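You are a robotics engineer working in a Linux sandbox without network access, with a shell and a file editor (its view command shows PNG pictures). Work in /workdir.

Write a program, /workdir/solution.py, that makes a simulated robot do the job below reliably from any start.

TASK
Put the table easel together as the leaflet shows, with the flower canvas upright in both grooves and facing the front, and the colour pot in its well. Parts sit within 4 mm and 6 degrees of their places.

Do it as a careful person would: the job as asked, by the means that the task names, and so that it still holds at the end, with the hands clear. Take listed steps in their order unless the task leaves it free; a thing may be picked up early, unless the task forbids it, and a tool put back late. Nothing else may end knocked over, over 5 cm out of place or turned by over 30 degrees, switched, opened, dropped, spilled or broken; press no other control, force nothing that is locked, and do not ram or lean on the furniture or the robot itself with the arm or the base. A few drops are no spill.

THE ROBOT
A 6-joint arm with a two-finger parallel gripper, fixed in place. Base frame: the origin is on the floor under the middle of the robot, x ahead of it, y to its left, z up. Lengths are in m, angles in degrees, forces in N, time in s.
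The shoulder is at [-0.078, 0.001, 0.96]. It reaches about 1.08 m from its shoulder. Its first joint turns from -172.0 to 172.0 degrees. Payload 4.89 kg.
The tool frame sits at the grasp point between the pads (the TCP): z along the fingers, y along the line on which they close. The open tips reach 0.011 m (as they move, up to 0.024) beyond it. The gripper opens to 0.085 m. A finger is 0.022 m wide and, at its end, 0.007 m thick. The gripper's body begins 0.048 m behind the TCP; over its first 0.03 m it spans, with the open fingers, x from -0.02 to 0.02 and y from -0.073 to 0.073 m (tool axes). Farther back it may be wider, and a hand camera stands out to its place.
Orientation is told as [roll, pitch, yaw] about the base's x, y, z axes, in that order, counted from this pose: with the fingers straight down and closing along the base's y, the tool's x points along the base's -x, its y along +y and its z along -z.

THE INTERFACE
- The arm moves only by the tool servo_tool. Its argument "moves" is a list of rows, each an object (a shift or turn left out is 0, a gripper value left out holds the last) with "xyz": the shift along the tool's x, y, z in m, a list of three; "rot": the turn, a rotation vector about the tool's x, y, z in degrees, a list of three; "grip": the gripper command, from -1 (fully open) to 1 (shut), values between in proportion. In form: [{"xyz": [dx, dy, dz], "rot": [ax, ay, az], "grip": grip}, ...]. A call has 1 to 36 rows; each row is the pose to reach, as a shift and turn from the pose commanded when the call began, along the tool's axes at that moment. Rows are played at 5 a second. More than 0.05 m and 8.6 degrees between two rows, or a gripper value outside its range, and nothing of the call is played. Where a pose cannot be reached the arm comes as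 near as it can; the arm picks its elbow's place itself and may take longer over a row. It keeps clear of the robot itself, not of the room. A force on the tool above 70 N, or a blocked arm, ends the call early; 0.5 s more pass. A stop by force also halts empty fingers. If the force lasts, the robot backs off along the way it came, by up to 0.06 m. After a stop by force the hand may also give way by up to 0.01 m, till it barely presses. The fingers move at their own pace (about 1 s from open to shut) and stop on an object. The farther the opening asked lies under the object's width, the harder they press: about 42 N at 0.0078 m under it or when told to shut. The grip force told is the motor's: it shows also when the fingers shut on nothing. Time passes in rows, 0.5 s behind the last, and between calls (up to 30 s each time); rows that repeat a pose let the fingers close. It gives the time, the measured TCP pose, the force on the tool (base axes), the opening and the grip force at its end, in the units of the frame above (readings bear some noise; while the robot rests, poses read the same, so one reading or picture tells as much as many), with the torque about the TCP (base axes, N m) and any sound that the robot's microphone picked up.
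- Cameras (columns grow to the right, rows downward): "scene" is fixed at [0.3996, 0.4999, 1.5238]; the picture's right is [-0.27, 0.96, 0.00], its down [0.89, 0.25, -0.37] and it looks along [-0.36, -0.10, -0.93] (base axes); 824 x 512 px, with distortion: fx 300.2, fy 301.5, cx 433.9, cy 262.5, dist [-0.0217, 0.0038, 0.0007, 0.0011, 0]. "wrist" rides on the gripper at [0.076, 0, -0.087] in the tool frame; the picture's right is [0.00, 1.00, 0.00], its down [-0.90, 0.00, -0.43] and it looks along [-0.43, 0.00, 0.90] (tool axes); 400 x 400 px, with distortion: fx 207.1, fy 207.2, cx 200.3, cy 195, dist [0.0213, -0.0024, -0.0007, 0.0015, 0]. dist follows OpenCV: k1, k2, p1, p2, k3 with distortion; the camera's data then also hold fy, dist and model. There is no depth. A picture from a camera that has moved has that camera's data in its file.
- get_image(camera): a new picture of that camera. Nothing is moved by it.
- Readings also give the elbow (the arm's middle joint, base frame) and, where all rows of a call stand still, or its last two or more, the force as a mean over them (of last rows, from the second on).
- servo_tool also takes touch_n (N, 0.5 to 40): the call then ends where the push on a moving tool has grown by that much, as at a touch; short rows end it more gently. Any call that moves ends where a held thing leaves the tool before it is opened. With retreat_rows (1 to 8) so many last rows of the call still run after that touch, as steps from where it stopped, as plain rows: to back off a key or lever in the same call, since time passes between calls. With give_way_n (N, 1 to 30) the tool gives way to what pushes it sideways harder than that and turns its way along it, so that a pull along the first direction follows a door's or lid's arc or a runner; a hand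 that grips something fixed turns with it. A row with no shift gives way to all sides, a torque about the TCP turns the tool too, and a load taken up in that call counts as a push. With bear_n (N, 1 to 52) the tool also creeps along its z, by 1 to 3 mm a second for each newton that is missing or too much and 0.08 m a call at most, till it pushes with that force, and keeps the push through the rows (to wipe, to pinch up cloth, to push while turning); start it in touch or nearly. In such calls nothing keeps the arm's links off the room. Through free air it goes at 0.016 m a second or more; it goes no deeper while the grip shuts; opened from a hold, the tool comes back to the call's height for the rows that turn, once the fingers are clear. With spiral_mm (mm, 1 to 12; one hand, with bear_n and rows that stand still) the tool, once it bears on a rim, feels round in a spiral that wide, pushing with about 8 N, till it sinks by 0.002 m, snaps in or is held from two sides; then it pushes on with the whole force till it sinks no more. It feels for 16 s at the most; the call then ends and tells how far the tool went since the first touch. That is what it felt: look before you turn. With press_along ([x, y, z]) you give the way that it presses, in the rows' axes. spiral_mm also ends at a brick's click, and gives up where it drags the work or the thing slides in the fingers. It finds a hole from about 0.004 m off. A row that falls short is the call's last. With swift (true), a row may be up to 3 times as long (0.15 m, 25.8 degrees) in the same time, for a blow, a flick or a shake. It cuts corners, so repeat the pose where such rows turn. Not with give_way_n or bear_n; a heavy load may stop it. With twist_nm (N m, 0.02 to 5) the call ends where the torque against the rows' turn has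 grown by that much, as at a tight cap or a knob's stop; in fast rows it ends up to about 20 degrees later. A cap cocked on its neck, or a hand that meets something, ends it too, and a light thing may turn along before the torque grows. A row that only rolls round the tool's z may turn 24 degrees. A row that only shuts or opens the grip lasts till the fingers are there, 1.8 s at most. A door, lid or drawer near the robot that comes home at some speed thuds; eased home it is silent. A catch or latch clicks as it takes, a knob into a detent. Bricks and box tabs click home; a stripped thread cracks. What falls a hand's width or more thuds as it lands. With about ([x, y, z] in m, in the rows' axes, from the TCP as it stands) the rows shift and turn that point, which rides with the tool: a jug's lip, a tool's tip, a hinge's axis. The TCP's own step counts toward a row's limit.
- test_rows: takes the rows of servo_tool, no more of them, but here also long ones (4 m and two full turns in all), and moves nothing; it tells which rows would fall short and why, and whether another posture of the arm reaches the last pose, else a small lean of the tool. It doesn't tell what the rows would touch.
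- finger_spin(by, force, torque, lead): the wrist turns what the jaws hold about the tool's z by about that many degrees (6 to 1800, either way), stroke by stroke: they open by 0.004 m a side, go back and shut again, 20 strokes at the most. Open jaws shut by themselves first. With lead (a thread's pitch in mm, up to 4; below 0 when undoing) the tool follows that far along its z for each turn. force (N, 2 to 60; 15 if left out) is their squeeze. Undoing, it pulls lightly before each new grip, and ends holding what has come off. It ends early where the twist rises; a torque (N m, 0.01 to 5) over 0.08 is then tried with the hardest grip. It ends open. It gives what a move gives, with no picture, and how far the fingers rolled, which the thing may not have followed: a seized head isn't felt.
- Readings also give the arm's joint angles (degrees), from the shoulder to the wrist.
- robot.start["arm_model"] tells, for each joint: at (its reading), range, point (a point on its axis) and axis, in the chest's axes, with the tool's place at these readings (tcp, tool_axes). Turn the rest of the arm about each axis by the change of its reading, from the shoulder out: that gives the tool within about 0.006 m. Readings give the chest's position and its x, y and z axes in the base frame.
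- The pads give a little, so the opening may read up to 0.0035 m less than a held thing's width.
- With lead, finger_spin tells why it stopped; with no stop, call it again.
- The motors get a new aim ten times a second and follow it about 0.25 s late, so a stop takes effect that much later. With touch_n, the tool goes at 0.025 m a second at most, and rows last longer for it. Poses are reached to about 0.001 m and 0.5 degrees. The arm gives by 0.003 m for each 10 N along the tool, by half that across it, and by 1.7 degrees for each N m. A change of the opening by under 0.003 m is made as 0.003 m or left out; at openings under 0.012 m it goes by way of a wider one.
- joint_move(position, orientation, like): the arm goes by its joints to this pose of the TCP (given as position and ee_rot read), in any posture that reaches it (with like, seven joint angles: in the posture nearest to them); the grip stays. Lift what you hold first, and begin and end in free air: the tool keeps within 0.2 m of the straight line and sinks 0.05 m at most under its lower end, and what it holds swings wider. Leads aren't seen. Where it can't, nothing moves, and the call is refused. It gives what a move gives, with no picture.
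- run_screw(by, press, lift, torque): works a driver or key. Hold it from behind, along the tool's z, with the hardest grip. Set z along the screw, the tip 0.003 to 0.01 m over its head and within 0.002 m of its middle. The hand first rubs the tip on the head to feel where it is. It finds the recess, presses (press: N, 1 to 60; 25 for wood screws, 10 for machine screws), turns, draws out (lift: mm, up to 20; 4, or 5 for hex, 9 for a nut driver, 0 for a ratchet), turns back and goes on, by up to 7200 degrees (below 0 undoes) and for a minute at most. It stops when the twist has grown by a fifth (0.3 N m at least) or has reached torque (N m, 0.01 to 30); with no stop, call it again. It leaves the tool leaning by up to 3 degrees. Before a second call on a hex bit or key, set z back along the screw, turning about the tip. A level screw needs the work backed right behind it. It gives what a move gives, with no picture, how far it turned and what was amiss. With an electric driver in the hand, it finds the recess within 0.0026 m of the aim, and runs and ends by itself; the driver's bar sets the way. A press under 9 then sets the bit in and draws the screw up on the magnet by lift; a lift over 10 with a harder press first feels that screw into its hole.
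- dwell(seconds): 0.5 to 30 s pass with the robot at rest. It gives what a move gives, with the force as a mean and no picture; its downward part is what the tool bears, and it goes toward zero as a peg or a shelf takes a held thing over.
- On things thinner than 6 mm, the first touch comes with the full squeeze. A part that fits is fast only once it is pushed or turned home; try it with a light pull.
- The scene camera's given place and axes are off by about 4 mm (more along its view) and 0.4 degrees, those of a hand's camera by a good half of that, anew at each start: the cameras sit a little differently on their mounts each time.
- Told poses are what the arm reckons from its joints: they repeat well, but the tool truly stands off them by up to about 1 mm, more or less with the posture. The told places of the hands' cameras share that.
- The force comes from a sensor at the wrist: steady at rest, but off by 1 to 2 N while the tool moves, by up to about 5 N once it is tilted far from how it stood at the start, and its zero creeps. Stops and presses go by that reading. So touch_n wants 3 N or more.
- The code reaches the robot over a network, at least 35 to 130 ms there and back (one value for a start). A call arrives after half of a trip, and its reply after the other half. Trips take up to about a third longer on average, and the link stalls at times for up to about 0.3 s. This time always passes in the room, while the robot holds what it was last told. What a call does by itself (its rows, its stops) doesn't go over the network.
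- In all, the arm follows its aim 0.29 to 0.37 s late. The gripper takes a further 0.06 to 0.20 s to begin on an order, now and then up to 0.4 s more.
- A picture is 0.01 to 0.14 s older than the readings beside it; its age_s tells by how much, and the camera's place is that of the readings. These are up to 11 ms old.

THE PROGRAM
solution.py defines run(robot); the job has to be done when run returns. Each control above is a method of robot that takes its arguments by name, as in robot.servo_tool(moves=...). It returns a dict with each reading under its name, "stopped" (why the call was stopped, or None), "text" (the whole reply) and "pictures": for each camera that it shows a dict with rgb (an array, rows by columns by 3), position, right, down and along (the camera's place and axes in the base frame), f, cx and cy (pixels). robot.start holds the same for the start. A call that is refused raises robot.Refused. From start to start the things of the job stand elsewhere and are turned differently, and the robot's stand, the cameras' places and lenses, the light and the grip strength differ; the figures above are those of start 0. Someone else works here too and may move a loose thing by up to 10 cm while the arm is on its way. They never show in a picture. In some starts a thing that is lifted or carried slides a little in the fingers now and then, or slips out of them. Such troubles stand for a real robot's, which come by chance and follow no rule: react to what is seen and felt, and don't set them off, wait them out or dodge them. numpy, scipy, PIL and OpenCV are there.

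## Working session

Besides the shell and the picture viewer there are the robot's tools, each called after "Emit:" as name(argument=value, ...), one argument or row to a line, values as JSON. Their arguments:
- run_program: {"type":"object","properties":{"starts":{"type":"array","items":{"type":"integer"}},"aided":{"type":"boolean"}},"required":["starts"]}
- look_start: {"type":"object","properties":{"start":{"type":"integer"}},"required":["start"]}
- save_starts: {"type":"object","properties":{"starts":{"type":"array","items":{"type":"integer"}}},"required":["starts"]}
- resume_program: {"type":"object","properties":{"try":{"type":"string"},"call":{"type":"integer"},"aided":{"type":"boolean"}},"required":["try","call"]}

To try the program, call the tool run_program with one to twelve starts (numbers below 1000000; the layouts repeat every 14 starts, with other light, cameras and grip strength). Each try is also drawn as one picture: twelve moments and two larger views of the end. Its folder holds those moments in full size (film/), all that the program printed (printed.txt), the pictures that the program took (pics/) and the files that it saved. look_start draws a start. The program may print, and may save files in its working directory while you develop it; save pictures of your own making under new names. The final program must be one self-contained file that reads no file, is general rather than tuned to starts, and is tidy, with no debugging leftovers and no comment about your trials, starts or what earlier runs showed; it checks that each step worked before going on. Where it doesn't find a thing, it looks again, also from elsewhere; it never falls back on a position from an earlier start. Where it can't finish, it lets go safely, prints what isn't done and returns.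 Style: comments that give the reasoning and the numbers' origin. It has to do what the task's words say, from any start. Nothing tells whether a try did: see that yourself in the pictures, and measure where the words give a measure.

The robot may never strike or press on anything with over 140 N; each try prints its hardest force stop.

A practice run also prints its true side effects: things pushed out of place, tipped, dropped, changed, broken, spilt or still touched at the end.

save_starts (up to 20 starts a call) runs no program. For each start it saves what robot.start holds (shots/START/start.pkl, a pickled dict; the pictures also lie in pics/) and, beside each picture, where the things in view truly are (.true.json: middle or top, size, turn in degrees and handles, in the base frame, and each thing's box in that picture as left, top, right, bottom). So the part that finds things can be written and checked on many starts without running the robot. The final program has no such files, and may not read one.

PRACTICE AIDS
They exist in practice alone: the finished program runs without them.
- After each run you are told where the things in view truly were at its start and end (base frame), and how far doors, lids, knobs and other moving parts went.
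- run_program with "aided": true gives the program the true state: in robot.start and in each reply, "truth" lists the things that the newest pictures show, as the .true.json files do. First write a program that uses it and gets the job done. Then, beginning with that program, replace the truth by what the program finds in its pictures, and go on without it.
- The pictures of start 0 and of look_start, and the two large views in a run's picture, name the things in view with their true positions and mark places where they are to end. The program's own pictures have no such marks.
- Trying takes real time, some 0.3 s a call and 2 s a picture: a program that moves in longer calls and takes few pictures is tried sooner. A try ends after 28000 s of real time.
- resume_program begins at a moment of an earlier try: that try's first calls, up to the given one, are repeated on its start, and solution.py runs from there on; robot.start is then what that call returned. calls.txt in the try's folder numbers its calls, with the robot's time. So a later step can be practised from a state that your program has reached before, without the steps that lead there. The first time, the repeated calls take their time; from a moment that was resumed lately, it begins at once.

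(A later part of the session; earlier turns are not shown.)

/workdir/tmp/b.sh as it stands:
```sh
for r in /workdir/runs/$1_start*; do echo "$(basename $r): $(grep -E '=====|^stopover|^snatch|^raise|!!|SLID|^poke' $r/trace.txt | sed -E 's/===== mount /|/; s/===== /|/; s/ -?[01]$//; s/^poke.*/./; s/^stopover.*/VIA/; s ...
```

Emit:
run_program(
  starts=[301,304,306,307],
)

```text
start 301: the program ran to its end; ended at 794 s after 308 calls; force stops 0; side effects: none; picture: runs/038_start301/film.png
truly, at the start (base frame, m): easel post middle [0.305, 0.577, 0.834], turned 0.0 degrees; post knob middle [0.171, 0.406, 0.763], turned -36.0 degrees; easel post middle [0.235, 0.577, 0.834], turned 0.0 degrees; post knob middle [0.294, 0.54, 0.763], turned -14.0 degrees; easel ledge middle [0.295, 0.393, 0.759], turned 0.0 degrees; flower canvas middle [0.735, 0.552, 0.794], turned -90.0 degrees; clamp bar middle [0.749, 0.395, 0.759], turned 35.0 degrees; sealed colour pot middle [0.499, 0.379, 0.769], turned 16.0 degrees; easel work board middle [0.495, 0.487, 0.759], turned 0.0 degrees
truly, at the end (base frame, m): easel post middle [0.534, 0.696, 0.746], turned 90.0 degrees; post knob middle [0.171, 0.406, 0.763], turned -36.0 degrees; easel post middle [0.235, 0.577, 0.834], turned 0.0 degrees; post knob middle [0.294, 0.54, 0.763], turned -14.0 degrees; easel ledge middle [0.295, 0.393, 0.759], turned 0.0 degrees; flower canvas middle [0.735, 0.552, 0.794], turned -90.0 degrees; clamp bar middle [0.749, 0.395, 0.759], turned 35.0 degrees; sealed colour pot middle [0.499, 0.379, 0.769], turned 16.0 degrees; easel foot middle [0.495, 0.539, 0.767], turned 0.0 degrees; easel work board middle [0.495, 0.487, 0.759], turned 0.0 degrees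; painting shirt middle [0.436, 0.835, 0.776], its own corners (two of the hem, then the upper outer ends) [[0.44, 0.756, 0.745], [0.432, 0.828, 0.745], [0.534, 0.884, 0.745], [0.359, 0.78, 0.745]], the middle of its top edge [0.459, 0.919, 0.749], 21% lying open; washing tub middle [0.445, 0.832, 0.782], turned 0.0 degrees
Trouble: dropped.
Trouble: the right post is not to be found.
Trouble: the right post is not to be found.
Trouble: the right post is not to be found.
Trouble: the right post is not to be found.
Trouble: the right post is not to be found.
Trouble: the right post is not to be found.
Trouble: the right post is not to be found.
Trouble: the right post is not to be found.
Trouble: the right post is not to be found.
Trouble: the right post is not to be found.
Trouble: the right post is not to be found.
Not done: the easel lacks its right post, left post, ledge, canvas, clamp bar, right knob, left knob, colour pot.

start 304: the program ran to its end; ended at 1038 s after 418 calls; force stops 0; side effects: none; picture: runs/038_start304/film.png
truly, at the start (base frame, m): easel post middle [0.355, 0.677, 0.834], turned 0.0 degrees; post knob middle [0.166, 0.644, 0.754], turned -109.0 degrees; easel post middle [0.285, 0.677, 0.834], turned 0.0 degrees; post knob middle [0.347, 0.575, 0.763], turned -155.0 degrees; easel ledge middle [0.345, 0.493, 0.759], turned 0.0 degrees; flower canvas middle [0.785, 0.652, 0.794], turned -90.0 degrees; clamp bar middle [0.841, 0.495, 0.759], turned 21.0 degrees; sealed colour pot middle [0.532, 0.503, 0.769], turned -77.0 degrees
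truly, at the end (base frame, m): easel post middle [0.617, 0.647, 0.84], turned -11.0 degrees; post knob middle [0.473, 0.645, 0.925], turned -77.0 degrees; easel post middle [0.473, 0.646, 0.84], turned -16.0 degrees; post knob middle [0.617, 0.646, 0.925], turned -125.0 degrees; easel ledge middle [0.545, 0.622, 0.795], turned 0.0 degrees; flower canvas middle [0.545, 0.646, 0.844], turned 0.0 degrees; clamp bar middle [0.546, 0.646, 0.893], turned 0.0 degrees; sealed colour pot middle [0.545, 0.605, 0.81], turned -17.0 degrees; easel foot middle [0.545, 0.639, 0.767], turned 0.0 degrees; easel work board middle [0.545, 0.587, 0.759], turned 0.0 degrees; painting shirt middle [0.486, 0.935, 0.776], its own corners (two of the hem, then the upper outer ends) [[0.49, 0.856, 0.745], [0.482, 0.928, 0.745], [0.584, 0.984, 0.745], [0.409, 0.88, 0.745]], the middle of its top edge [0.509, 1.019, 0.749], 21% lying open
Trouble: dropped.
Trouble: dropped.
Trouble: the left post is not to be found.
Trouble: the left post is not to be found.
Trouble: the left knob is no longer where it was.
The easel is together.

start 306: the program ran to its end; ended at 973 s after 377 calls; force stops 0; side effects: none; picture: runs/038_start306/film.png
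truly, at the start (base frame, m): easel post middle [0.305, 0.627, 0.834], turned 0.0 degrees; post knob middle [0.213, 0.59, 0.763], turned 92.0 degrees; easel post middle [0.235, 0.627, 0.834], turned 0.0 degrees; post knob middle [0.499, 0.718, 0.754], turned 75.0 degrees; easel ledge middle [0.302, 0.401, 0.759], turned 16.0 degrees; flower canvas middle [0.735, 0.602, 0.794], turned -90.0 degrees; clamp bar middle [0.782, 0.469, 0.759], turned 11.0 degrees; sealed colour pot middle [0.495, 0.447, 0.769], turned 0.0 degrees
truly, at the end (base frame, m): easel post middle [0.567, 0.597, 0.84], turned 35.0 degrees; post knob middle [0.213, 0.59, 0.763], turned 92.0 degrees; easel post middle [0.416, 0.71, 0.751], turned -120.0 degrees; post knob middle [0.499, 0.718, 0.754], turned 75.0 degrees; easel ledge middle [0.302, 0.401, 0.759], turned 16.0 degrees; flower canvas middle [0.735, 0.602, 0.794], turned -90.0 degrees; clamp bar middle [0.782, 0.469, 0.759], turned 11.0 degrees; sealed colour pot middle [0.495, 0.447, 0.769], turned 0.0 degrees; easel foot middle [0.495, 0.589, 0.767], turned 0.0 degrees; easel work board middle [0.495, 0.537, 0.759], turned 0.0 degrees; painting shirt middle [0.436, 0.885, 0.776], its own corners (two of the hem, then the upper outer ends) [[0.44, 0.806, 0.745], [0.432, 0.878, 0.745], [0.534, 0.934, 0.745], [0.359, 0.83, 0.745]], the middle of its top edge [0.459, 0.969, 0.749], 21% lying open; washing tub middle [0.445, 0.882, 0.782], turned 0.0 degrees
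Trouble: dropped.
Trouble: dropped.
Trouble: the left post is not to be found.
Trouble: the left post is not to be found.
Trouble: the left post is not to be found.
Trouble: the left post is not to be found.
Trouble: the left post is not to be found.
Trouble: the left post is not to be found.
Trouble: the left post is not to be found.
Trouble: the left post is not to be found.
Trouble: the left post is not to be found.
Trouble: the left post is not to be found.
Trouble: the left post is not to be found.
Not done: the easel lacks its left post, ledge, canvas, clamp bar, right knob, left knob, colour pot.

start 307: the program ran to its end; ended at 1628 s after 616 calls; force stops 0; side effects: none; picture: runs/038_start307/film.png
truly, at the start (base frame, m): easel post middle [0.482, 0.617, 0.834], turned -45.0 degrees; post knob middle [0.313, 0.708, 0.754], turned -163.0 degrees; easel post middle [0.433, 0.666, 0.834], turned -45.0 degrees; post knob middle [0.578, 0.646, 0.754], turned -173.0 degrees; easel ledge middle [0.36, 0.464, 0.759], turned 124.0 degrees; flower canvas middle [0.769, 0.295, 0.794], turned -135.0 degrees; clamp bar middle [0.864, 0.27, 0.759], turned 53.0 degrees; sealed colour pot middle [0.489, 0.355, 0.769], turned -45.0 degrees; easel work board middle [0.553, 0.419, 0.759], turned -45.0 degrees; easel foot middle [0.59, 0.456, 0.767], turned -45.0 degrees
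truly, at the end (base frame, m): easel post middle [0.646, 0.41, 0.84], turned -79.0 degrees; post knob middle [0.646, 0.41, 0.925], turned 167.0 degrees; easel post middle [0.544, 0.512, 0.84], turned -34.0 degrees; post knob middle [0.544, 0.512, 0.925], turned -174.0 degrees; easel ledge middle [0.577, 0.444, 0.795], turned -45.0 degrees; flower canvas middle [0.597, 0.459, 0.844], turned -45.0 degrees; clamp bar middle [0.596, 0.461, 0.893], turned -44.0 degrees; sealed colour pot middle [0.566, 0.432, 0.81], turned -11.0 degrees; easel foot middle [0.59, 0.456, 0.767], turned -45.0 degrees; easel work board middle [0.553, 0.419, 0.759], turned -45.0 degrees
truly, parts that move: white kit box right back ear turns from 90 (shut) to 0 (open) degrees: 0 at the start, 0 to 0 on the way, 0 at the end; white kit box right side turns from 90 (shut) to 0 (open) degrees: 0 at the start, 0 to 0 on the way, 0 at the end; white kit box right lid wing turns from 90 (shut) to 0 (open) degrees: 0 at the start, 0 to 0 on the way, 0 at the end; white kit box right front ear turns from 90 (shut) to 0 (open) degrees: -0 at the start, -0 to -0 on the way, -0 at the end; white kit box front wall turns from 90 (shut) to 0 (open) degrees: -0 at the start, -0 to -0 on the way, -0 at the end
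Trouble: dropped.
Trouble: dropped.
Trouble: the left post is not to be found.
Trouble: the clamp bar did not come up.
Trouble: the clamp bar would not go into its seat.
Trouble: the canvas sits off its place, where the fingers can't get at it.
Trouble: the canvas sits off its place, where the fingers can't get at it.
The easel is together.
```

```bash
cd /workdir && bash tmp/b.sh 038; grep -v "servo\|judge foot" runs/038_start307/trace.txt | awk '/===== mount clamp bar/{f=1} f' | cut -c1-190 | head -150
```

```text
038_start301: |right post!dropped.!the right post is not to be found.|right post!the right post is not to be found.!the right post is not to be found.|right post!the right post is not to be found.!the right post is not to be found.|right post!the right post is not to be found.!the right post is not to be found.|right post!the right post is not to be found.!the right post is not to be found.|right post!the right post is not to be found.!the right post is not to be found.!! Not done: the easel lacks its right post, left 
038_start304: |right post!dropped.|right post|left post!dropped.!the left post is not to be found.|left post!the left post is not to be found.|left post..|ledge.|canvasVIA.|clamp bar.|right knob..|left knob!the left knob is no longer where it was.|left knob..|colour pot.OK
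038_start306: |right post!dropped.|right post.|left post!dropped.!the left post is not to be found.|left post!the left post is not to be found.!the left post is not to be found.|left post!the left post is not to be found.!the left post is not to be found.|left post!the left post is not to be found.!the left post is not to be found.|left post!the left post is not to be found.!the left post is not to be found.|left post!the left post is not to be found.!the left post is not to be found.!! Not done: the easel lacks its left post, ledge,
038_start307: |right post!dropped.|right post|left post!dropped.|left post!the left post is not to be found.|left postVIA..|ledge.SLID0.44[ 0. -0.6 4.8 -0.3 0.2 -0.1].|canvas.|clamp bar!the clamp bar did not come up.|clamp barSLID0.35[-0. -0.1 3. 1.2 -0.6 0. ]...................!the clamp bar would not go into its seat.|correct canvas!the canvas sits off its place, where the fingers |correct canvas!the canvas sits off its place, where the fingers |clamp barVIASLID0.43[ 2.9 -0.2 -0.6 -0.6 -1.3 0.3].|right knob..|left knob..|colour pot.OK
===== mount clamp bar 0
   #338 picture 141
   #340 picture 142
judge clamp bar [98.4 96.3] [98.6 98.3] at [864.6 270.2 758.3] tilt 0.2 yaw 52.6
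direct 0.5427689861820277 0.246849214829024 0.1958223041510297
   #343 picture 143
judge clamp bar [93.1] [96.] at [864.2 270.  758.2] tilt 0.3 yaw 52.6
judge clamp bar [98.4 95.8 90.8] [98.5 98.3 95.9] at [864.3 270.1 758.6] tilt 0.3 yaw 52.6
   #346 picture 144
judge clamp bar [94.4] [95.] at [864.3 269.9 758.3] tilt 0.3 yaw 52.7
   #348 picture 145
truth at [864.2 270.2 758.6] tilt 0.4 yaw 52.7
judge clamp bar [94.7] [95.4] at [ 0.1 -0.2 17.3] tilt 179.7 yaw 180.0
truth2 at [864.4 270.  758.8] tilt 0.3 yaw 52.7
!! Trouble: the clamp bar did not come up.
   #354 picture 146
   #356 picture 147
   #358 picture 148
judge right knob [87.2 89.4] [99.  99.9] at [313.  708.3 752.4] tilt 0.0 yaw -45.0
judge left knob [87.7 88.3 91. ] [98.2 98.8 99. ] at [579.  646.5 752.5] tilt 0.0 yaw -45.0
judge colour pot [82.7 95.6 87.7] [ 99.7 100.   98.7] at [489.9 355.  767.9] tilt 0.0 yaw -45.0
judge clamp bar [94.9 93.1] [100. 100.] at [924.7 217.1 749.1] tilt 0.1 yaw 55.0
judge clamp bar [45.5 90.7] [ 99.9 100. ] at [919.9 217.7 757.8] tilt 1.1 yaw 54.0
judge clamp bar [47.3] [89.3] at [ 67.2 739.  749.2] tilt 0.0 yaw 89.2
judge clamp bar [46.4] [88.1] at [ 74.3 733.8 761.9] tilt 4.3 yaw 86.3
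judge clamp bar [67.8 60.7 65.4] [1.5 0.1 2.4] at [594.2 456.8 887.1] tilt 19.3 yaw -45.7
judge clamp bar [75.3 79.1] [100.   84.2] at [911.2 194.  751.7] tilt 118.8 yaw -123.4
judge clamp bar [66.4 58.7] [98.9 81.8] at [901.4 194.3 747.6] tilt 21.1 yaw -128.6
judge clamp bar [94.1 80.4] [99.9 99.9] at [926.6 215.4 756.7] tilt 135.1 yaw 55.7
judge clamp bar [93.1 59.6] [100.  89.] at [908.1 201.  753.8] tilt 97.7 yaw 52.4
judge clamp bar [84.3 68.1] [100.  83.] at [907.1 192.3 761.3] tilt 128.2 yaw -123.6
judge clamp bar [95.8 83.3] [100. 100.] at [919.  218.2 754.2] tilt 96.9 yaw 56.2
judge clamp bar [77.6 62. ] [99.4 84.1] at [907.3 195.1 745.3] tilt 85.6 yaw -125.6
judge clamp bar [83.1 68.5] [100.   83.6] at [909.2 194.1 749.5] tilt 177.5 yaw -125.8
judge clamp bar [85.  68.4] [100.   97.1] at [921.9 209.7 757.6] tilt 47.6 yaw -125.4
judge clamp bar [91.6 75. ] [100.   94.6] at [919.7 206.1 757.2] tilt 134.0 yaw -126.4
judge clamp bar [95.2 71.7] [100.   95.9] at [922.4 208.9 756.5] tilt 135.4 yaw 55.1
judge clamp bar [91.5 52.2] [100.  84.] at [907.1 193.  750. ] tilt 12.5 yaw -127.9
judge clamp bar [88.6 66.1] [100.   83.9] at [904.1 195.1 753.5] tilt 96.5 yaw 57.5
judge clamp bar [95.8 85.2] [100. 100.] at [921.  221.2 754.3] tilt 97.1 yaw 56.6
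judge clamp bar [84.7 76.6] [100.   92.4] at [917.5 205.4 748.9] tilt 177.7 yaw -125.0
judge clamp bar [90.3 78. ] [93.  99.3] at [922.3 216.1 763. ] tilt 52.9 yaw 55.8
judge clamp bar [92.7 86.3] [100. 100.] at [927.4 217.3 750.3] tilt 117.7 yaw 56.7
judge clamp bar [86.3 68.8] [100.   83.2] at [909.1 193.7 749.5] tilt 177.1 yaw -125.1
judge clamp bar [91.5 73.5] [100.   95.6] at [914.7 212.5 754.6] tilt 84.0 yaw 55.4
judge clamp bar [90.  85.3] [100. 100.] at [920.  220.  754.3] tilt 84.4 yaw 56.5
judge clamp bar [60.7 82. ] [98.9 99.9] at [928.2 212.6 756.2] tilt 122.1 yaw -123.4
judge clamp bar [90.8 73.6] [100.   92.6] at [915.5 203.9 749.8] tilt 2.2 yaw -125.7
judge clamp bar [93.4 70.1] [100.   87.4] at [908.3 201.3 753.3] tilt 96.6 yaw -121.9
judge clamp bar [97.2 61.2] [100.   96.6] at [928.6 215.8 755.5] tilt 44.2 yaw 56.1
judge clamp bar [95.8 84.1] [100. 100.] at [920.1 219.8 754.2] tilt 96.8 yaw 56.4
judge clamp bar [94.8 94.7] [100. 100.] at [924.1 217.3 750.2] tilt 1.6 yaw 54.7
judge clamp bar [90.3 82.1] [100. 100.] at [920.1 219.9 754.3] tilt 84.3 yaw 56.7
judge clamp bar [88.9 92. ] [100. 100.] at [925.7 218.1 749.2] tilt 178.6 yaw 56.2
judge clamp bar [95.8 83.4] [100. 100.] at [919.7 219.3 754.2] tilt 96.9 yaw 56.0
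judge clamp bar [94.8 92.8] [100. 100.] at [923.9 217.  750.2] tilt 1.9 yaw 54.4
judge clamp bar [91.6 83.8] [100. 100.] at [919.9 219.6 754.3] tilt 84.2 yaw 56.4
judge clamp bar [88.9 92.3] [100. 100.] at [925.6 218.  749.2] tilt 178.6 yaw 56.1
judge clamp bar [89.  76.6] [100. 100.] at [926.6 216.7 749.8] tilt 115.3 yaw 57.2
judge clamp bar [88.2 82.2] [100. 100.] at [928.3 216.6 743. ] tilt 42.2 yaw 56.9
judge clamp bar [97.3 65.9] [99.9 95.9] at [928.8 215.1 755. ] tilt 44.1 yaw 57.3
judge clamp bar [87.8 92.2] [100. 100.] at [926.2 218.  748.6] tilt 178.3 yaw 56.1
judge clamp bar [94.8 92.8] [100. 100.] at [924.8 217.3 749.1] tilt 0.0 yaw 55.0
judge clamp bar [94.7 94.6] [100. 100.] at [924.5 216.8 749.4] tilt 2.1 yaw 54.0
judge clamp bar [94.8 93.4] [100. 100.] at [924.8 217.3 749.2] tilt 0.0 yaw 55.0
judge clamp bar [94.7 93.5] [100. 100.] at [924.4 216.7 749.4] tilt 2.3 yaw 53.9
judge clamp bar [86.7 92.3] [100. 100.] at [925.8 218.1 748.9] tilt 180.0 yaw 56.1
judge clamp bar [86.1 92.2] [100. 100.] at [926.1 217.9 748.5] tilt 178.7 yaw 55.9
judge clamp bar [86.2 92.3] [100. 100.] at [925.8 218.1 748.9] tilt 180.0 yaw 56.1
judge clamp bar [86.7 92.2] [100. 100.] at [926.1 218.  748.5] tilt 178.8 yaw 56.0
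   #360 picture 149
   #362 picture 150
   #364 picture 151
   #366 picture 152
judge clamp bar [74.4 73.5 93.6 80.9] [98.7 99.4 98.6 98.1] at [924.7 218.4 749.4] tilt 0.1 yaw 56.0
judge clamp bar [92.8 81.8 96.4 85.3] [98.6 99.  98.4 97.5] at [925.3 219.1 748.5] tilt 3.8 yaw 56.2
judge clamp bar [75.1 73.2 92.1 81.7] [98.7 99.4 98.6 98.1] at [924.7 218.4 749.4] tilt 0.2 yaw 56.0
judge clamp bar [47.2 70.8 52.8 66.6] [94.2 92.4 98.6 89.9] at [921.4 216.3 762.5] tilt 2.5 yaw 56.1
judge clamp bar [64.7 49.9 49.6 42.9] [81.6 79.9 74.7 76.5] at [904.  193.3 747.1] tilt 87.3 yaw -124.5
judge clamp bar [73.5 74.9 74.2 75.8] [98.7 99.2 97.9 98.7] at [925.2 219.9 749.5] tilt 106.1 yaw 56.7
judge clamp bar [66.  57.1 78.5 71.1] [97.1 93.7 96.7 97.2] at [927.5 216.5 755.2] tilt 24.4 yaw 56.0
judge clamp bar [71.9 85.8 75.7 80.5] [99.3 99.6 98.7 98.3] at [925.1 218.8 749.6] tilt 178.9 yaw 56.1
judge clamp bar [72.2 58.7 49.3 69.2] [80.7 81.9 80.3 79.4] at [912.  190.9 749.4] tilt 103.4 yaw -123.9
judge clamp bar [59.  65.2 59.6 59.1] [84.6 83.9 81.7 81.1] at [909.5 197.2 749.9] tilt 108.0 yaw -123.9
judge clamp bar [54.7 71.2 68.1 87. ] [97.8 98.8 97.4 97.2] at [924.9 218.7 749.5] tilt 73.5 yaw 56.1
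judge clamp bar [72.9 85.5 77.  79.2] [99.3 99.6 98.7 98.2] at [925.1 218.8 749.6] tilt 179.1 yaw 56.0
judge clamp bar [91.1 81.8 96.4 84.2] [98.6 99.  98.4 97.4] at [925.4 219.1 748.5] tilt 4.1 yaw 56.2
judge clamp bar [64.  73.1 65.2 62.5] [93.7 93.9 92.5 91.1] at [917.8 207.7 749.4] tilt 178.8 yaw 56.1
judge clamp bar [54.1 60.6 37.6 64.9] [82.6 82.2 83.3 81.2] at [912.4 192.1 749.3] tilt 76.2 yaw -124.2
judge clamp bar [77.5 56.5 50.6 65.3] [81.1 82.2 80.9 79.9] at [912.3 191.1 749.3] tilt 102.4 yaw -123.8
judge clamp bar [83.4 69.2 75.1 69.4] [97.3 99.6 97.2 97.8] at [928.7 217.  745.2] tilt 92.5 yaw 56.6
judge clamp bar [94.4 84.5 95.7 84.5] [98.6 99.  98.3 97.3] at [925.5 219.  748.7] tilt 4.5 yaw 56.2
judge clamp bar [63.4 71.1 59.8 64. ] [92.8 91.5 90.5 90.5] at [917.3 206.9 749.4] tilt 178.5 yaw -123.7
judge clamp bar [81.7 57.8 63.8 61.7] [81.  81.7 75.1 75.2] at [912.  187.8 744. ] tilt 101.8 yaw -124.3
judge clamp bar [55.8 56.1 34.7 62.9] [78.6 77.9 78.7 77.3] at [909.5 188.  749.4] tilt 76.5 yaw -124.4
judge clamp bar [73.5 73.  55.7 79.7] [95.8 98.8 97.6 97.9] at [928.7 215.8 749.6] tilt 103.6 yaw 56.4
judge clamp bar [76.2 57.7 47.3 59.8] [77.7 76.9 73.7 72.6] at [908.7 185.8 749.6] tilt 103.1 yaw -123.9
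judge clamp bar [53.1 58.5 62.  74.7] [99.4 99.2 99.9 98.9] at [927.8 216.5 749.7] tilt 80.1 yaw 56.3
judge clamp bar [60.6 73.5 72.6 76.4] [99.1 99.1 98.1 97.9] at [926.4 218.2 746.6] tilt 18.0 yaw 55.4
judge clamp bar [75.9 73.7 77.6 75.9] [94.1 94.  92.7 91.9] at [917.9 208.  748.6] tilt 2.6 yaw 56.2
judge clamp bar [50.4 48.6 54.9 62.2] [76.6 77.2 76.  74.3] at [900.4 181.9 748.3] tilt 74.1 yaw -123.7
judge clamp bar [86.1 65.8 69.5 67.3] [100.   99.   99.9  94. ] at [930.5 216.5 745.4] tilt 81.3 yaw 56.5
judge clamp bar [91.6 82.3 96.4 84.7] [98.6 99.  98.4 97.4] at [925.4 219.1 748.6] tilt 4.1 yaw 56.2
judge clamp bar [84.1 61.  84.5 69. ] [98.9 98.6 99.6 97.2] at [929.1 217.4 746.7] tilt 87.5 yaw 56.5
judge clamp bar [71.6 85.8 76.1 80.5] [99.3 99.5 98.7 98.3] at [925.2 218.8 749.6] tilt 178.9 yaw 56.0
judge clamp bar [55.9 72.5 66.5 87.5] [97.  98.5 97.3 96.8] at [924.6 218.3 749.4] tilt 73.6 yaw 56.2
judge clamp bar [91.6 81.8 96.4 84.7] [98.6 99.  98.4 97.4] at [925.4 219.1 748.6] tilt 4.1 yaw 56.2
judge clamp bar [84.7 61.5 86.9 68.4] [98.9 98.5 99.6 97.2] at [929.2 217.3 746.3] tilt 87.5 yaw 56.4
judge clamp bar [71.6 85.8 76.1 80.5] [99.3 99.5 98.7 98.2] at [925.1 218.8 749.6] tilt 178.9 yaw 56.0
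judge clamp bar [86.2 72.1 77.5 79.6] [97.3 99.8 97.1 96.8] at [929.  216.5 743.6] tilt 93.0 yaw 56.1
judge clamp bar [73.3 85.8 77.  78.9] [99.3 99.6 98.7 98.3] at [925.2 218.8 749.6] tilt 179.0 yaw 56.0
judge clamp bar [55.  72.1 61.8 87.1] [97.5 98.8 97.3 97.1] at [924.8 218.7 749.4] tilt 73.5 yaw 56.2
judge clamp bar [92.2 82.3 96.4 84.7] [98.6 99.  98.4 97.4] at [925.4 219.1 748.5] tilt 4.0 yaw 56.2
judge clamp bar [86.9 62.6 86.1 69.6] [99.  98.7 99.7 97.1] at [929.2 217.3 746.3] tilt 87.4 yaw 56.4
judge clamp bar [74.9 73.7 92.9 80.4] [98.7 99.4 98.6 98.1] at [924.7 218.4 749.3] tilt 0.1 yaw 56.1
judge clamp bar [91.6 81.8 96.4 84.7] [98.6 99.  98.4 97.4] at [925.4 219.1 748.6] tilt 4.1 yaw 56.2
judge clamp bar [73.8 73.2 93.6 81. ] [98.7 99.4 98.6 98.1] at [924.7 218.4 749.4] tilt 0.1 yaw 56.0
judge clamp bar [91.6 81.8 96.4 84.7] [98.6 99.  98.4 97.4] at [925.4 219.1 748.6] tilt 4.1 yaw 56.2
judge clamp bar [73.8 73.2 93.6 81. ] [98.7 99.4 98.6 98.1] at [924.7 218.4 749.4] tilt 0.1 yaw 56.0
judge clamp bar [91.6 81.8 96.4 84.7] [98.6 99.  98.4 97.4] at [925.4 219.1 748.6] tilt 4.1 yaw 56.2
judge clamp bar [71.6 84.1 79.1 75.4] [99.3 99.6 98.7 98.2] at [925.1 218.8 749.4] tilt 179.9 yaw 56.0
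judge clamp bar [71.9 85.8 77.  79.2] [99.3 99.6 98.7 98.2] at [925.2 218.8 749.6] tilt 179.0 yaw 56.0
judge clamp bar [62.  57.9 66.  58.1] [84.2 84.  84.8 83.1] at [909.6 195.9 749.4] tilt 0.1 yaw 56.1
judge clamp bar [71.2 62.4 68.2 63.7] [87.5 86.6 85.8 83.8] at [911.  197.2 748. ] tilt 4.2 yaw 56.2
judge clamp bar [63.  60.4 65.9 60. ] [84.6 84.6 85.3 83.2] at [909.9 196.4 749.4] tilt 0.1 yaw 56.1
judge clamp bar [69.3 64.8 69.  65. ] [87.3 86.7 85.9 84.6] at [911.3 198.1 748.5] tilt 2.9 yaw 56.2
judge clamp bar [68.5 73.1 71.8 65.7] [93.3 93.4 92.8 91.7] at [918.2 208.8 749.3] tilt 0.2 yaw 56.1
judge clamp bar [76.9 73.8 77.5 76.7] [94.3 94.1 92.7 92. ] at [918.1 208.2 748.6] tilt 2.9 yaw 56.2
judge clamp bar [76.2 83.  81.  76.5] [99.6 99.5 98.1 98.6] at [933.9 232.1 749.4] tilt 0.1 yaw 56.0
judge clamp bar [84.7 75.2 81.2 76.5] [99.7 99.5 98.3 97.8] at [933.2 230.8 749.7] tilt 2.4 yaw 56.2
judge clamp bar [78.1 82.8 82.  76.5] [99.7 99.5 98.1 98.4] at [933.7 231.8 749.4] tilt 0.1 yaw 56.0
judge clamp bar [81.4 78.1 80.4 73.9] [99.6 99.4 98.2 97.9] at [933.5 231.3 749.8] tilt 1.8 yaw 56.1
judge clamp bar [74.3 84.2 81.  77.9] [100.   99.9  99.7 100. ] at [939.2 240.  749.4] tilt 0.1 yaw 56.1
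judge clamp bar [79.8 84.8 81.4 78. ] [100. 100. 100. 100.] at [942.1 244.2 749.9] tilt 1.2 yaw 56.1
   #368 picture 153
   #370 picture 154
judge right post [92.4 92.2] [67.7 98.8] at [646.5 410.1 839.7] tilt 0.2 yaw -44.9
judge left post [94.8 89.3] [99.6 69.8] at [544.6 511.8 839.7] tilt 0.1 yaw -44.9
judge ledge [95.2 90.8] [99.5 99.5] at [577.8 443.7 794.6] tilt 0.5 yaw -44.8
judge canvas [77.2 80.8] [89.4 90.2] at [595.4 459.6 841.9] tilt 0.3 yaw -45.2
misfit foot 0.00 [-0.  0.  0.]
misfit right post 0.11 [-0.1 -0.   0.4]
misfit left post 0.11 [ 0.  -0.   0.4]
misfit ledge 0.27 [-0.5 -0.9  0.4]
misfit canvas 0.48 [ 0.8 -1.1 -1.3]
===== mount clamp bar 0
   #372 picture 155
   #374 picture 156
   #376 picture 157
   #378 picture 158
```

```bash
cd /workdir && awk '/===== mount clamp bar/{f=1} f' runs/038_start307/trace.txt | grep -v "judge" | cut -c1-230 | head -210
```

```text
===== mount clamp bar 0
   #337 servo t=970.2 n=22  p=[0.832, 0.2847, 0.9444] r=[0.1, -14.9, -21.1] F=[-0.1, 0.9, -1.2] gap=0.0852  
   #338 picture 141
   #339 servo t=974.3 n=15  p=[0.8436, 0.2429, 0.9448] r=[0.1, -15.0, 58.5] F=[-0.9, 0.9, -0.7] gap=0.0852  
   #340 picture 142
direct 0.5427689861820277 0.246849214829024 0.1958223041510297
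   #341 servo t=976.0 n=1 grip p=[0.8435, 0.2429, 0.9448] r=[0.0, -15.0, 58.4] F=[-0.8, 0.8, -0.8] gap=0.0544  
   #342 servo t=977.8 n=4  p=[0.864, 0.2705, 0.83] r=[-0.3, 0.2, 52.7] F=[0.0, 0.4, -0.3] gap=0.0544  
   #343 picture 143
   #344 servo t=979.1 n=2  p=[0.864, 0.2704, 0.8304] r=[-0.3, 0.2, 52.7] F=[-0.2, 0.4, -0.3] gap=0.0544  
   #345 servo t=982.8 n=14 {'touch_n': 5} p=[0.8642, 0.2703, 0.7759] r=[-0.3, 0.2, 52.7] F=[-0.5, 0.7, 0.0] gap=0.0544  
   #346 picture 144
   #347 servo t=984.9 n=1 grip p=[0.8642, 0.2703, 0.776] r=[-0.3, 0.2, 52.7] F=[-0.7, 0.4, 0.3] gap=0.0281  
   #348 picture 145
truth at [864.2 270.2 758.6] tilt 0.4 yaw 52.7
truth2 at [864.4 270.  758.8] tilt 0.3 yaw 52.7
   #349 servo t=989.7 n=36 {'touch_n': 10} p=[0.8643, 0.2705, 0.8589] r=[-0.4, 0.2, 52.7] F=[-0.6, 0.4, -0.6] gap=0.0 stopped in row 21: the held thing left the tool; the commanded pose is 
!! Trouble: the clamp bar did not come up.
   #350 servo t=990.7 n=1 grip p=[0.8643, 0.2705, 0.8588] r=[-0.3, 0.2, 52.7] F=[-0.5, 0.4, -0.7] gap=0.0  
   #351 servo t=991.6 n=1 grip p=[0.8643, 0.2705, 0.8588] r=[-0.3, 0.2, 52.7] F=[-0.4, 0.3, -0.7] gap=0.0  
   #352 servo t=996.1 n=18  p=[0.3622, 0.6126, 1.0757] r=[-0.1, 0.0, 45.3] F=[-0.3, 0.1, 0.0] gap=0.0  
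   #353 servo t=998.2 n=1 grip p=[0.3624, 0.6124, 1.0758] r=[-0.1, 0.0, 44.9] F=[-0.3, 0.2, -0.2] gap=0.0852  
   #354 picture 146
   #355 servo t=1000.7 n=8  p=[0.5534, 0.4206, 1.0759] r=[0.0, 0.0, 44.9] F=[-0.8, 1.1, -0.5] gap=0.0852  
   #356 picture 147
   #357 servo t=1003.0 n=7  p=[0.7234, 0.2509, 1.0761] r=[0.0, 0.0, 44.9] F=[-0.7, 1.2, -0.1] gap=0.0852  
   #358 picture 148
   #359 servo t=1016.7 n=19  p=[0.9278, 0.2023, 0.9332] r=[-0.3, 0.2, -85.9] F=[-0.3, 0.4, 0.0] gap=0.0852  
   #360 picture 149
   #361 servo t=1020.2 n=12  p=[0.8951, 0.2331, 0.9312] r=[0.0, -15.0, -25.8] F=[0.4, 0.9, -0.4] gap=0.0852  
   #362 picture 150
   #363 servo t=1024.2 n=15  p=[0.9032, 0.1913, 0.9311] r=[0.0, -15.3, 54.0] F=[-0.5, 1.4, -0.8] gap=0.0852  
   #364 picture 151
   #365 servo t=1027.2 n=9  p=[0.9281, 0.1836, 0.9315] r=[0.0, -14.8, 99.0] F=[-1.4, 0.3, -0.2] gap=0.0852  
   #366 picture 152
   #367 servo t=1048.9 n=20  p=[0.4888, 0.4438, 0.9927] r=[0.2, -44.8, 9.8] F=[1.7, 1.5, -1.6] gap=0.0852  
   #368 picture 153
   #369 servo t=1053.4 n=18  p=[0.5753, 0.3542, 0.9917] r=[-0.2, -45.2, 80.1] F=[-0.8, -0.4, -1.0] gap=0.0852  
   #370 picture 154
misfit foot 0.00 [-0.  0.  0.]
misfit right post 0.11 [-0.1 -0.   0.4]
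misfit left post 0.11 [ 0.  -0.   0.4]
misfit ledge 0.27 [-0.5 -0.9  0.4]
misfit canvas 0.48 [ 0.8 -1.1 -1.3]
===== mount clamp bar 0
   #371 servo t=1060.0 n=25  p=[0.9016, 0.2428, 0.9361] r=[-0.1, -15.0, -40.8] F=[-0.1, 0.9, -0.1] gap=0.0852  
   #372 picture 155
   #373 servo t=1061.8 n=4  p=[0.8961, 0.2355, 0.9363] r=[-0.1, -15.0, -25.9] F=[0.4, 1.2, -0.5] gap=0.0852  
   #374 picture 156
   #375 servo t=1065.8 n=15  p=[0.904, 0.1928, 0.9356] r=[0.0, -14.9, 54.3] F=[-0.6, 1.0, -0.9] gap=0.0852  
   #376 picture 157
   #377 servo t=1068.8 n=9  p=[0.9288, 0.1859, 0.9356] r=[-0.1, -15.0, 99.2] F=[-0.6, 0.4, -0.2] gap=0.0852  
   #378 picture 158
direct 0.8459244816987761 3.8301520006274354 0.19586034525390172
   #379 servo t=1089.6 n=1 grip p=[0.9287, 0.1859, 0.9356] r=[-0.1, -14.9, 99.1] F=[-0.7, 0.2, -0.2] gap=0.0544  
   #380 servo t=1092.2 n=9  p=[0.9213, 0.2167, 0.8252] r=[-1.2, -3.7, 56.0] F=[0.0, 0.6, -0.2] gap=0.0544  
   #381 picture 159
   #382 servo t=1093.9 n=2  p=[0.9222, 0.2169, 0.8252] r=[-1.2, -3.7, 56.0] F=[-0.3, 0.5, -0.4] gap=0.0544  
   #383 servo t=1097.4 n=14 {'touch_n': 5} p=[0.9249, 0.2185, 0.7701] r=[-1.2, -3.7, 56.0] F=[-0.2, 0.9, -0.1] gap=0.0544  
   #384 picture 160
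   #385 servo t=1099.1 n=1 grip p=[0.9245, 0.2184, 0.7707] r=[-1.1, -3.5, 56.0] F=[0.0, 0.5, 1.8] gap=0.0281  
   #386 picture 161
truth at [925.4 219.2 753.3] tilt 3.6 yaw 56.0
truth2 at [925.3 219.2 753.1] tilt 4.3 yaw 56.3
   #387 servo t=1107.3 n=36 {'touch_n': 10} p=[0.9249, 0.2184, 0.9123] r=[-1.1, -3.5, 56.0] F=[-0.6, 0.2, -1.1] gap=0.0281  
   #388 servo t=1110.2 n=11 {'touch_n': 10} p=[0.9249, 0.2186, 0.9553] r=[-1.1, -3.5, 56.0] F=[-0.5, 0.2, -1.6] gap=0.0281  
   #389 picture 162
truth at [925.7 219.4 937.7] tilt 4.3 yaw 56.3
hold SLID 0.35 px still 0.62 [-0.  -0.1  3.   1.2 -0.6  0. ]
truth2 at [925.9 219.1 930.2] tilt 3.6 yaw 56.2
   #390 servo t=1115.2 n=20  p=[0.5961, 0.4589, 0.9765] r=[1.2, 1.7, -44.8] F=[-0.4, 0.1, -0.4] gap=0.0281  
   #391 picture 163
truth at [595.5 460.2 951.4] tilt 2.4 yaw -44.6
hold  0.01 px still 0.77 [ 0.3  0.  -0.   0.  -0.1 -0. ]
   #392 servo t=1117.3 n=6 {'touch_n': 3.5} p=[0.5961, 0.459, 0.9665] r=[1.1, 1.7, -44.8] F=[-0.6, -0.4, 0.0] gap=0.0281  
   #393 servo t=1125.2 n=36 {'touch_n': 3.5} p=[0.5941, 0.4586, 0.9295] r=[1.6, -0.5, -45.3] F=[-0.1, 0.7, -0.3] gap=0.0281  
   #394 servo t=1127.5 n=24 {'touch_n': 3.5} p=[0.5949, 0.4585, 0.9253] r=[1.6, -0.6, -45.3] F=[-0.3, 0.5, 0.9] gap=0.0281 stopped in row 8: the force on the tool changed by as much as was aske 
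poke [0. 0. 0.] height 7.925946026563824
   #395 servo t=1128.7 n=2  p=[0.5944, 0.4587, 0.9304] r=[1.6, -0.5, -45.3] F=[-0.4, 0.0, -1.1] gap=0.0281  
   #396 picture 164
truth at [594.7 459.4 905.3] tilt 0.6 yaw -45.1
hold  0.02 px still 0.76 [ 0.2 -0.   0.5  0.2  0.9  0.1]
   #397 servo t=1131.5 n=27 {'touch_n': 3.5} p=[0.5925, 0.4588, 0.9254] r=[1.6, -0.6, -45.3] F=[-0.3, 0.1, 0.5] gap=0.0281 stopped in row 10: the force on the tool changed by as much as was ask 
poke [-1.6  0.   0. ] height 8.025946026563812
   #398 servo t=1132.7 n=2  p=[0.5926, 0.459, 0.9302] r=[1.6, -0.5, -45.3] F=[-0.1, 0.3, -1.1] gap=0.0281  
   #399 picture 165
truth at [592.9 459.8 905.1] tilt 0.6 yaw -45.1
hold  0.04 px still 0.73 [ 0.5 -0.1 -0.3  0.2 -0.8  0.1]
   #400 servo t=1135.9 n=29 {'touch_n': 3.5} p=[0.5958, 0.4586, 0.9251] r=[1.6, -0.7, -45.3] F=[-0.7, 0.6, 0.7] gap=0.0281 stopped in row 13: the force on the tool changed by as much as was ask 
poke [1.6 0.  0. ] height 7.725446895855748
   #401 servo t=1137.1 n=2  p=[0.5958, 0.4584, 0.9303] r=[1.6, -0.5, -45.3] F=[-0.5, -0.1, -1.5] gap=0.0281  
   #402 picture 166
truth at [596.1 459.2 905.2] tilt 0.6 yaw -45.1
hold  0.04 px still 0.78 [ 0.2 -0.1  1.1  0.2  1.1  0. ]
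   #403 servo t=1140.2 n=28 {'touch_n': 3.5} p=[0.5931, 0.4574, 0.9249] r=[1.6, -0.8, -45.3] F=[-0.9, 0.1, 0.2] gap=0.0281 stopped in row 12: the force on the tool changed by as much as was ask 
poke [-0.8 -1.4  0. ] height 7.525054793921515
   #404 servo t=1141.3 n=2  p=[0.5932, 0.4574, 0.9302] r=[1.2, -0.6, -45.3] F=[-0.8, 0.3, -1.3] gap=0.0281  
   #405 picture 167
truth at [593.4 458.  905.1] tilt 0.2 yaw -45.1
hold  0.04 px still 0.72 [ 0.5 -0.  -1.5  0.1 -1.6  0. ]
   #406 servo t=1144.5 n=28 {'touch_n': 3.5} p=[0.5935, 0.4602, 0.9253] r=[1.2, -0.7, -45.3] F=[-0.2, 0.4, 0.8] gap=0.0281 stopped in row 12: the force on the tool changed by as much as was ask 
poke [-0.8  1.4  0. ] height 7.921217721345242
   #407 servo t=1145.7 n=2  p=[0.5936, 0.4601, 0.9303] r=[1.2, -0.6, -45.3] F=[0.1, 0.0, -1.1] gap=0.0281  
   #408 picture 168
truth at [593.7 460.7 905.2] tilt 0.2 yaw -45.1
hold  0.01 px still 0.75 [ 0.1 -0.1 -0.7  0.1 -0.5  0. ]
   #409 servo t=1149.1 n=29 {'touch_n': 3.5} p=[0.5957, 0.4576, 0.925] r=[1.2, -0.7, -45.3] F=[-0.6, 0.3, 0.4] gap=0.0281 stopped in row 13: the force on the tool changed by as much as was ask 
poke [ 0.8 -1.4  0. ] height 7.621217721345275
   #410 servo t=1150.2 n=2  p=[0.5956, 0.4575, 0.9299] r=[1.2, -0.6, -45.3] F=[-0.2, -0.1, -1.0] gap=0.0281  
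   #411 picture 169
truth at [595.7 458.1 904.8] tilt 0.2 yaw -45.1
hold  0.03 px still 0.76 [ 0.3 -0.1 -0.8 -0.  -0.6  0. ]
   #412 servo t=1153.3 n=28 {'touch_n': 3.5} p=[0.5952, 0.4602, 0.9251] r=[1.2, -0.7, -45.3] F=[-0.6, 0.8, 0.5] gap=0.0281 stopped in row 12: the force on the tool changed by as much as was ask 
poke [0.8 1.4 0. ] height 7.721217721345264
   #413 servo t=1154.5 n=2  p=[0.5949, 0.46, 0.9302] r=[1.2, -0.6, -45.3] F=[-0.2, 0.5, -0.8] gap=0.0281  
   #414 picture 170
truth at [595.1 460.6 905.1] tilt 0.2 yaw -45.1
hold  0.02 px still 0.77 [ 0.  -0.1  0.9 -0.   1.1  0. ]
   #415 servo t=1158.0 n=30 {'touch_n': 3.5} p=[0.5919, 0.4579, 0.9252] r=[1.2, -0.7, -45.3] F=[-0.6, 0.7, 0.7] gap=0.0281 stopped in row 14: the force on the tool changed by as much as was ask 
poke [-2.4 -1.4  0. ] height 7.821217721345253
   #416 servo t=1159.2 n=2  p=[0.5922, 0.4578, 0.9301] r=[1.2, -0.6, -45.3] F=[-0.7, 0.3, -1.2] gap=0.0281  
   #417 picture 171
truth at [592.4 458.4 905. ] tilt 0.2 yaw -45.1
hold  0.03 px still 0.74 [ 0.5 -0.  -0.5  0.1 -0.7  0. ]
   #418 servo t=1162.2 n=28 {'touch_n': 3.5} p=[0.5925, 0.4607, 0.925] r=[1.2, -1.0, -45.4] F=[-0.2, -0.4, -0.7] gap=0.0281 stopped in row 11: the force on the tool changed by as much as was ask 
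poke [-2.4  1.4  0. ] height 7.620362834839911
   #419 servo t=1163.3 n=2  p=[0.5925, 0.4608, 0.9302] r=[1.4, -0.5, -45.4] F=[-0.4, -0.1, -1.3] gap=0.0281  
   #420 picture 172
truth at [592.7 461.5 905.1] tilt 0.4 yaw -45.2
hold  0.01 px still 0.76 [ 0.1 -0.1 -0.7 -0.  -0.8  0. ]
   #421 servo t=1167.0 n=31 {'touch_n': 3.5} p=[0.5971, 0.4576, 0.925] r=[1.4, -0.6, -45.4] F=[-0.9, 0.5, 0.7] gap=0.0281 stopped in row 15: the force on the tool changed by as much as was ask 
poke [ 2.4 -1.4  0. ] height 7.623617372579106
   #422 servo t=1168.2 n=2  p=[0.597, 0.4577, 0.9298] r=[1.4, -0.7, -45.4] F=[-0.6, 0.3, -1.1] gap=0.0281  
   #423 picture 173
truth at [597.3 458.3 904.7] tilt 0.3 yaw -45.2
hold  0.04 px still 0.77 [ 0.2 -0.1 -0.9 -0.  -0.6  0. ]
   #424 servo t=1171.3 n=28 {'touch_n': 3.5} p=[0.5967, 0.4599, 0.9252] r=[1.4, -0.8, -45.4] F=[-0.4, 0.4, 0.7] gap=0.0281 stopped in row 12: the force on the tool changed by as much as was ask 
poke [2.4 1.4 0. ] height 7.822726239248512
   #425 servo t=1172.5 n=2  p=[0.5967, 0.4601, 0.9301] r=[1.4, -0.7, -45.4] F=[-0.5, 0.3, -1.4] gap=0.0281  
   #426 picture 174
truth at [596.9 460.7 905. ] tilt 0.3 yaw -45.2
hold  0.04 px still 0.75 [ 0.4 -0.  -1.5  0.1 -1.6 -0. ]
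   #427 servo t=1176.1 n=31 {'touch_n': 3.5} p=[0.5941, 0.4567, 0.9249] r=[1.4, -0.8, -45.4] F=[-0.6, 0.5, 1.0] gap=0.0281 stopped in row 14: the force on the tool changed by as much as was ask 
poke [ 0.  -2.8  0. ] height 7.522726239248545
   #428 servo t=1177.3 n=2  p=[0.5943, 0.4565, 0.9298] r=[1.4, -0.7, -45.4] F=[-0.2, -0.1, -1.3] gap=0.0281  
   #429 picture 175
truth at [594.6 457.1 904.7] tilt 0.3 yaw -45.2
hold  0.02 px still 0.73 [ 0.2 -0.  -1.5  0.2 -1.1  0. ]
   #430 servo t=1181.0 n=31 {'touch_n': 3.5} p=[0.594, 0.4614, 0.9251] r=[1.4, -0.8, -45.4] F=[-0.4, 0.2, 0.6] gap=0.0281 stopped in row 15: the force on the tool changed by as much as was ask 
poke [0.  2.8 0. ] height 7.722726239248523
   #431 servo t=1182.2 n=2  p=[0.594, 0.4613, 0.9302] r=[1.4, -0.7, -45.4] F=[-0.6, 0.4, -1.6] gap=0.0281  
   #432 picture 176
truth at [594.2 461.9 905.1] tilt 0.3 yaw -45.2
hold  0.01 px still 0.76 [ 0.  -0.   0.9 -0.1  0.8  0. ]
   #433 servo t=1185.7 n=30 {'touch_n': 3.5} p=[0.5907, 0.4592, 0.9249] r=[1.4, -0.8, -45.4] F=[-0.9, 0.6, 0.4] gap=0.0281 stopped in row 14: the force on the tool changed by as much as was ask 
poke [-3.2  0.   0. ] height 7.522726239248545
   #434 servo t=1186.8 n=2  p=[0.5907, 0.4592, 0.9301] r=[1.4, -0.7, -45.4] F=[-0.2, 0.0, -1.3] gap=0.0281  
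   #435 picture 177
truth at [591.  459.8 905. ] tilt 0.3 yaw -45.2
hold  0.03 px still 0.72 [ 0.5 -0.  -1.2  0.1 -1.5 -0.1]
   #436 servo t=1191.0 n=33 {'touch_n': 3.5} p=[0.5976, 0.4589, 0.925] r=[1.4, -0.8, -45.4] F=[-0.5, 0.1, 0.4] gap=0.0281 stopped in row 17: the force on the tool changed by as much as was ask 
poke [3.2 0.  0. ] height 7.622726239248534
   #437 servo t=1192.2 n=2  p=[0.5975, 0.459, 0.93] r=[1.4, -0.7, -45.4] F=[-0.4, -0.3, -1.1] gap=0.0281  
   #438 picture 178
truth at [597.8 459.6 904.9] tilt 0.3 yaw -45.2
hold  0.04 px still 0.75 [ 0.4  0.1 -1.7 -0.2 -1.6 -0.1]
   #439 servo t=1195.9 n=31 {'touch_n': 3.5} p=[0.5926, 0.456, 0.9249] r=[1.4, -0.8, -45.4] F=[-0.5, 0.3, 1.0] gap=0.0281 stopped in row 15: the force on the tool changed by as much as was ask 
poke [-1.6 -2.8  0. ] height 7.522726239248545
   #440 servo t=1197.1 n=2  p=[0.5926, 0.4562, 0.93] r=[1.4, -0.7, -45.4] F=[0.2, 0.2, -1.1] gap=0.0281  
   #441 picture 179
truth at [592.9 456.8 904.9] tilt 0.3 yaw -45.2
hold  0.03 px still 0.76 [ 0.1 -0.1  1.2  0.2  1.1  0. ]
   #442 servo t=1201.0 n=32 {'touch_n': 3.5} p=[0.5924, 0.4616, 0.9252] r=[1.4, -0.8, -45.4] F=[-0.6, 0.2, 0.9] gap=0.0281 stopped in row 16: the force on the tool changed by as much as was ask 
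poke [-1.6  2.8  0. ] height 7.822726239248512
   #443 servo t=1202.2 n=2  p=[0.5927, 0.4616, 0.9299] r=[1.4, -0.7, -45.4] F=[-0.1, 0.4, -1.0] gap=0.0281  
   #444 picture 180
truth at [593.  462.2 904.8] tilt 0.3 yaw -45.2
hold  0.03 px still 0.76 [ 0.1 -0.1 -1.7 -0.  -1.2  0. ]
   #445 servo t=1206.3 n=33 {'touch_n': 3.5} p=[0.5958, 0.4563, 0.9249] r=[1.4, -0.8, -45.4] F=[-0.9, 0.7, 0.8] gap=0.0281 stopped in row 17: the force on the tool changed by as much as was ask 
poke [ 1.6 -2.8  0. ] height 7.522726239248545
   #446 servo t=1207.5 n=2  p=[0.5958, 0.4561, 0.9298] r=[1.4, -0.7, -45.4] F=[-0.4, 0.4, -1.1] gap=0.0281  
   #447 picture 181
truth at [596.1 456.7 904.7] tilt 0.3 yaw -45.2
hold  0.03 px still 0.74 [ 0.1 -0.1 -0.7 -0.  -0.6  0.1]
   #448 servo t=1211.3 n=32 {'touch_n': 3.5} p=[0.5956, 0.4615, 0.9252] r=[1.4, -0.8, -45.4] F=[-0.6, 0.4, 0.4] gap=0.0281 stopped in row 16: the force on the tool changed by as much as was ask 
poke [1.6 2.8 0. ] height 7.822726239248512
   #449 servo t=1212.5 n=2  p=[0.5953, 0.4615, 0.9301] r=[1.4, -0.7, -45.4] F=[-0.2, -0.3, -1.2] gap=0.0281  
   #450 picture 182
truth at [595.6 462.1 905. ] tilt 0.3 yaw -45.2
hold  0.03 px still 0.75 [-0.1 -0.   0.6  0.2  1.  -0.1]
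!! Trouble: the clamp bar would not go into its seat.
   #451 servo t=1213.6 n=1 grip p=[0.5953, 0.4616, 0.93] r=[1.4, -0.7, -45.4] F=[-0.2, -0.1, -1.4] gap=0.0281  
   #452 servo t=1214.5 n=1 grip p=[0.5953, 0.4616, 0.93] r=[1.4, -0.7, -45.4] F=[-0.4, -0.1, -1.0] gap=0.0281  
   #453 servo t=1216.0 n=1 grip p=[0.5953, 0.4615, 0.93] r=[1.4, -0.7, -45.4] F=[-0.2, -0.1, -0.7] gap=0.054  
   #454 servo t=1219.0 n=11 {'touch_n': 15} p=[0.5941, 0.461, 0.9847] r=[1.4, -0.7, -45.4] F=[-0.5, -0.1, -0.6] gap=0.054  
   #455 servo t=1222.8 n=15  p=[0.4876, 0.4436, 0.992] r=[0.2, -44.9, 9.6] F=[1.2, 1.4, -1.9] gap=0.054  
   #456 servo t=1224.3 n=1 grip p=[0.4876, 0.4436, 0.9921] r=[0.2, -44.9, 9.6] F=[1.4, 1.3, -1.5] gap=0.0852  
   #457 picture 183
   #458 servo t=1228.9 n=18  p=[0.5744, 0.3537, 0.9922] r=[-0.1, -45.1, 79.8] F=[-0.9, -0.3, -1.2] gap=0.0852  
   #459 picture 184
misfit foot 0.00 [-0.  0. -0.]
misfit right post 0.18 [-0.4 -0.2  0.6]
misfit left post 0.16 [-0.2  0.4  0.4]
misfit ledge 0.26 [-0.4 -0.7  0.6]
misfit canvas 1.17 [ 2.9 -1.  -3.6]
===== correct canvas 0
!! Trouble: the canvas sits off its place, where the fingers can't get at it.
   #460 servo t=1236.0 n=18  p=[0.4875, 0.4435, 0.9918] r=[0.0, -45.0, 10.2] F=[0.8, 1.0, -1.6] gap=0.0852  
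   #461 picture 185
   #462 servo t=1240.6 n=18  p=[0.5744, 0.354, 0.9917] r=[-0.3, -45.3, 80.4] F=[-1.0, -0.5, -0.7] gap=0.0852  
```

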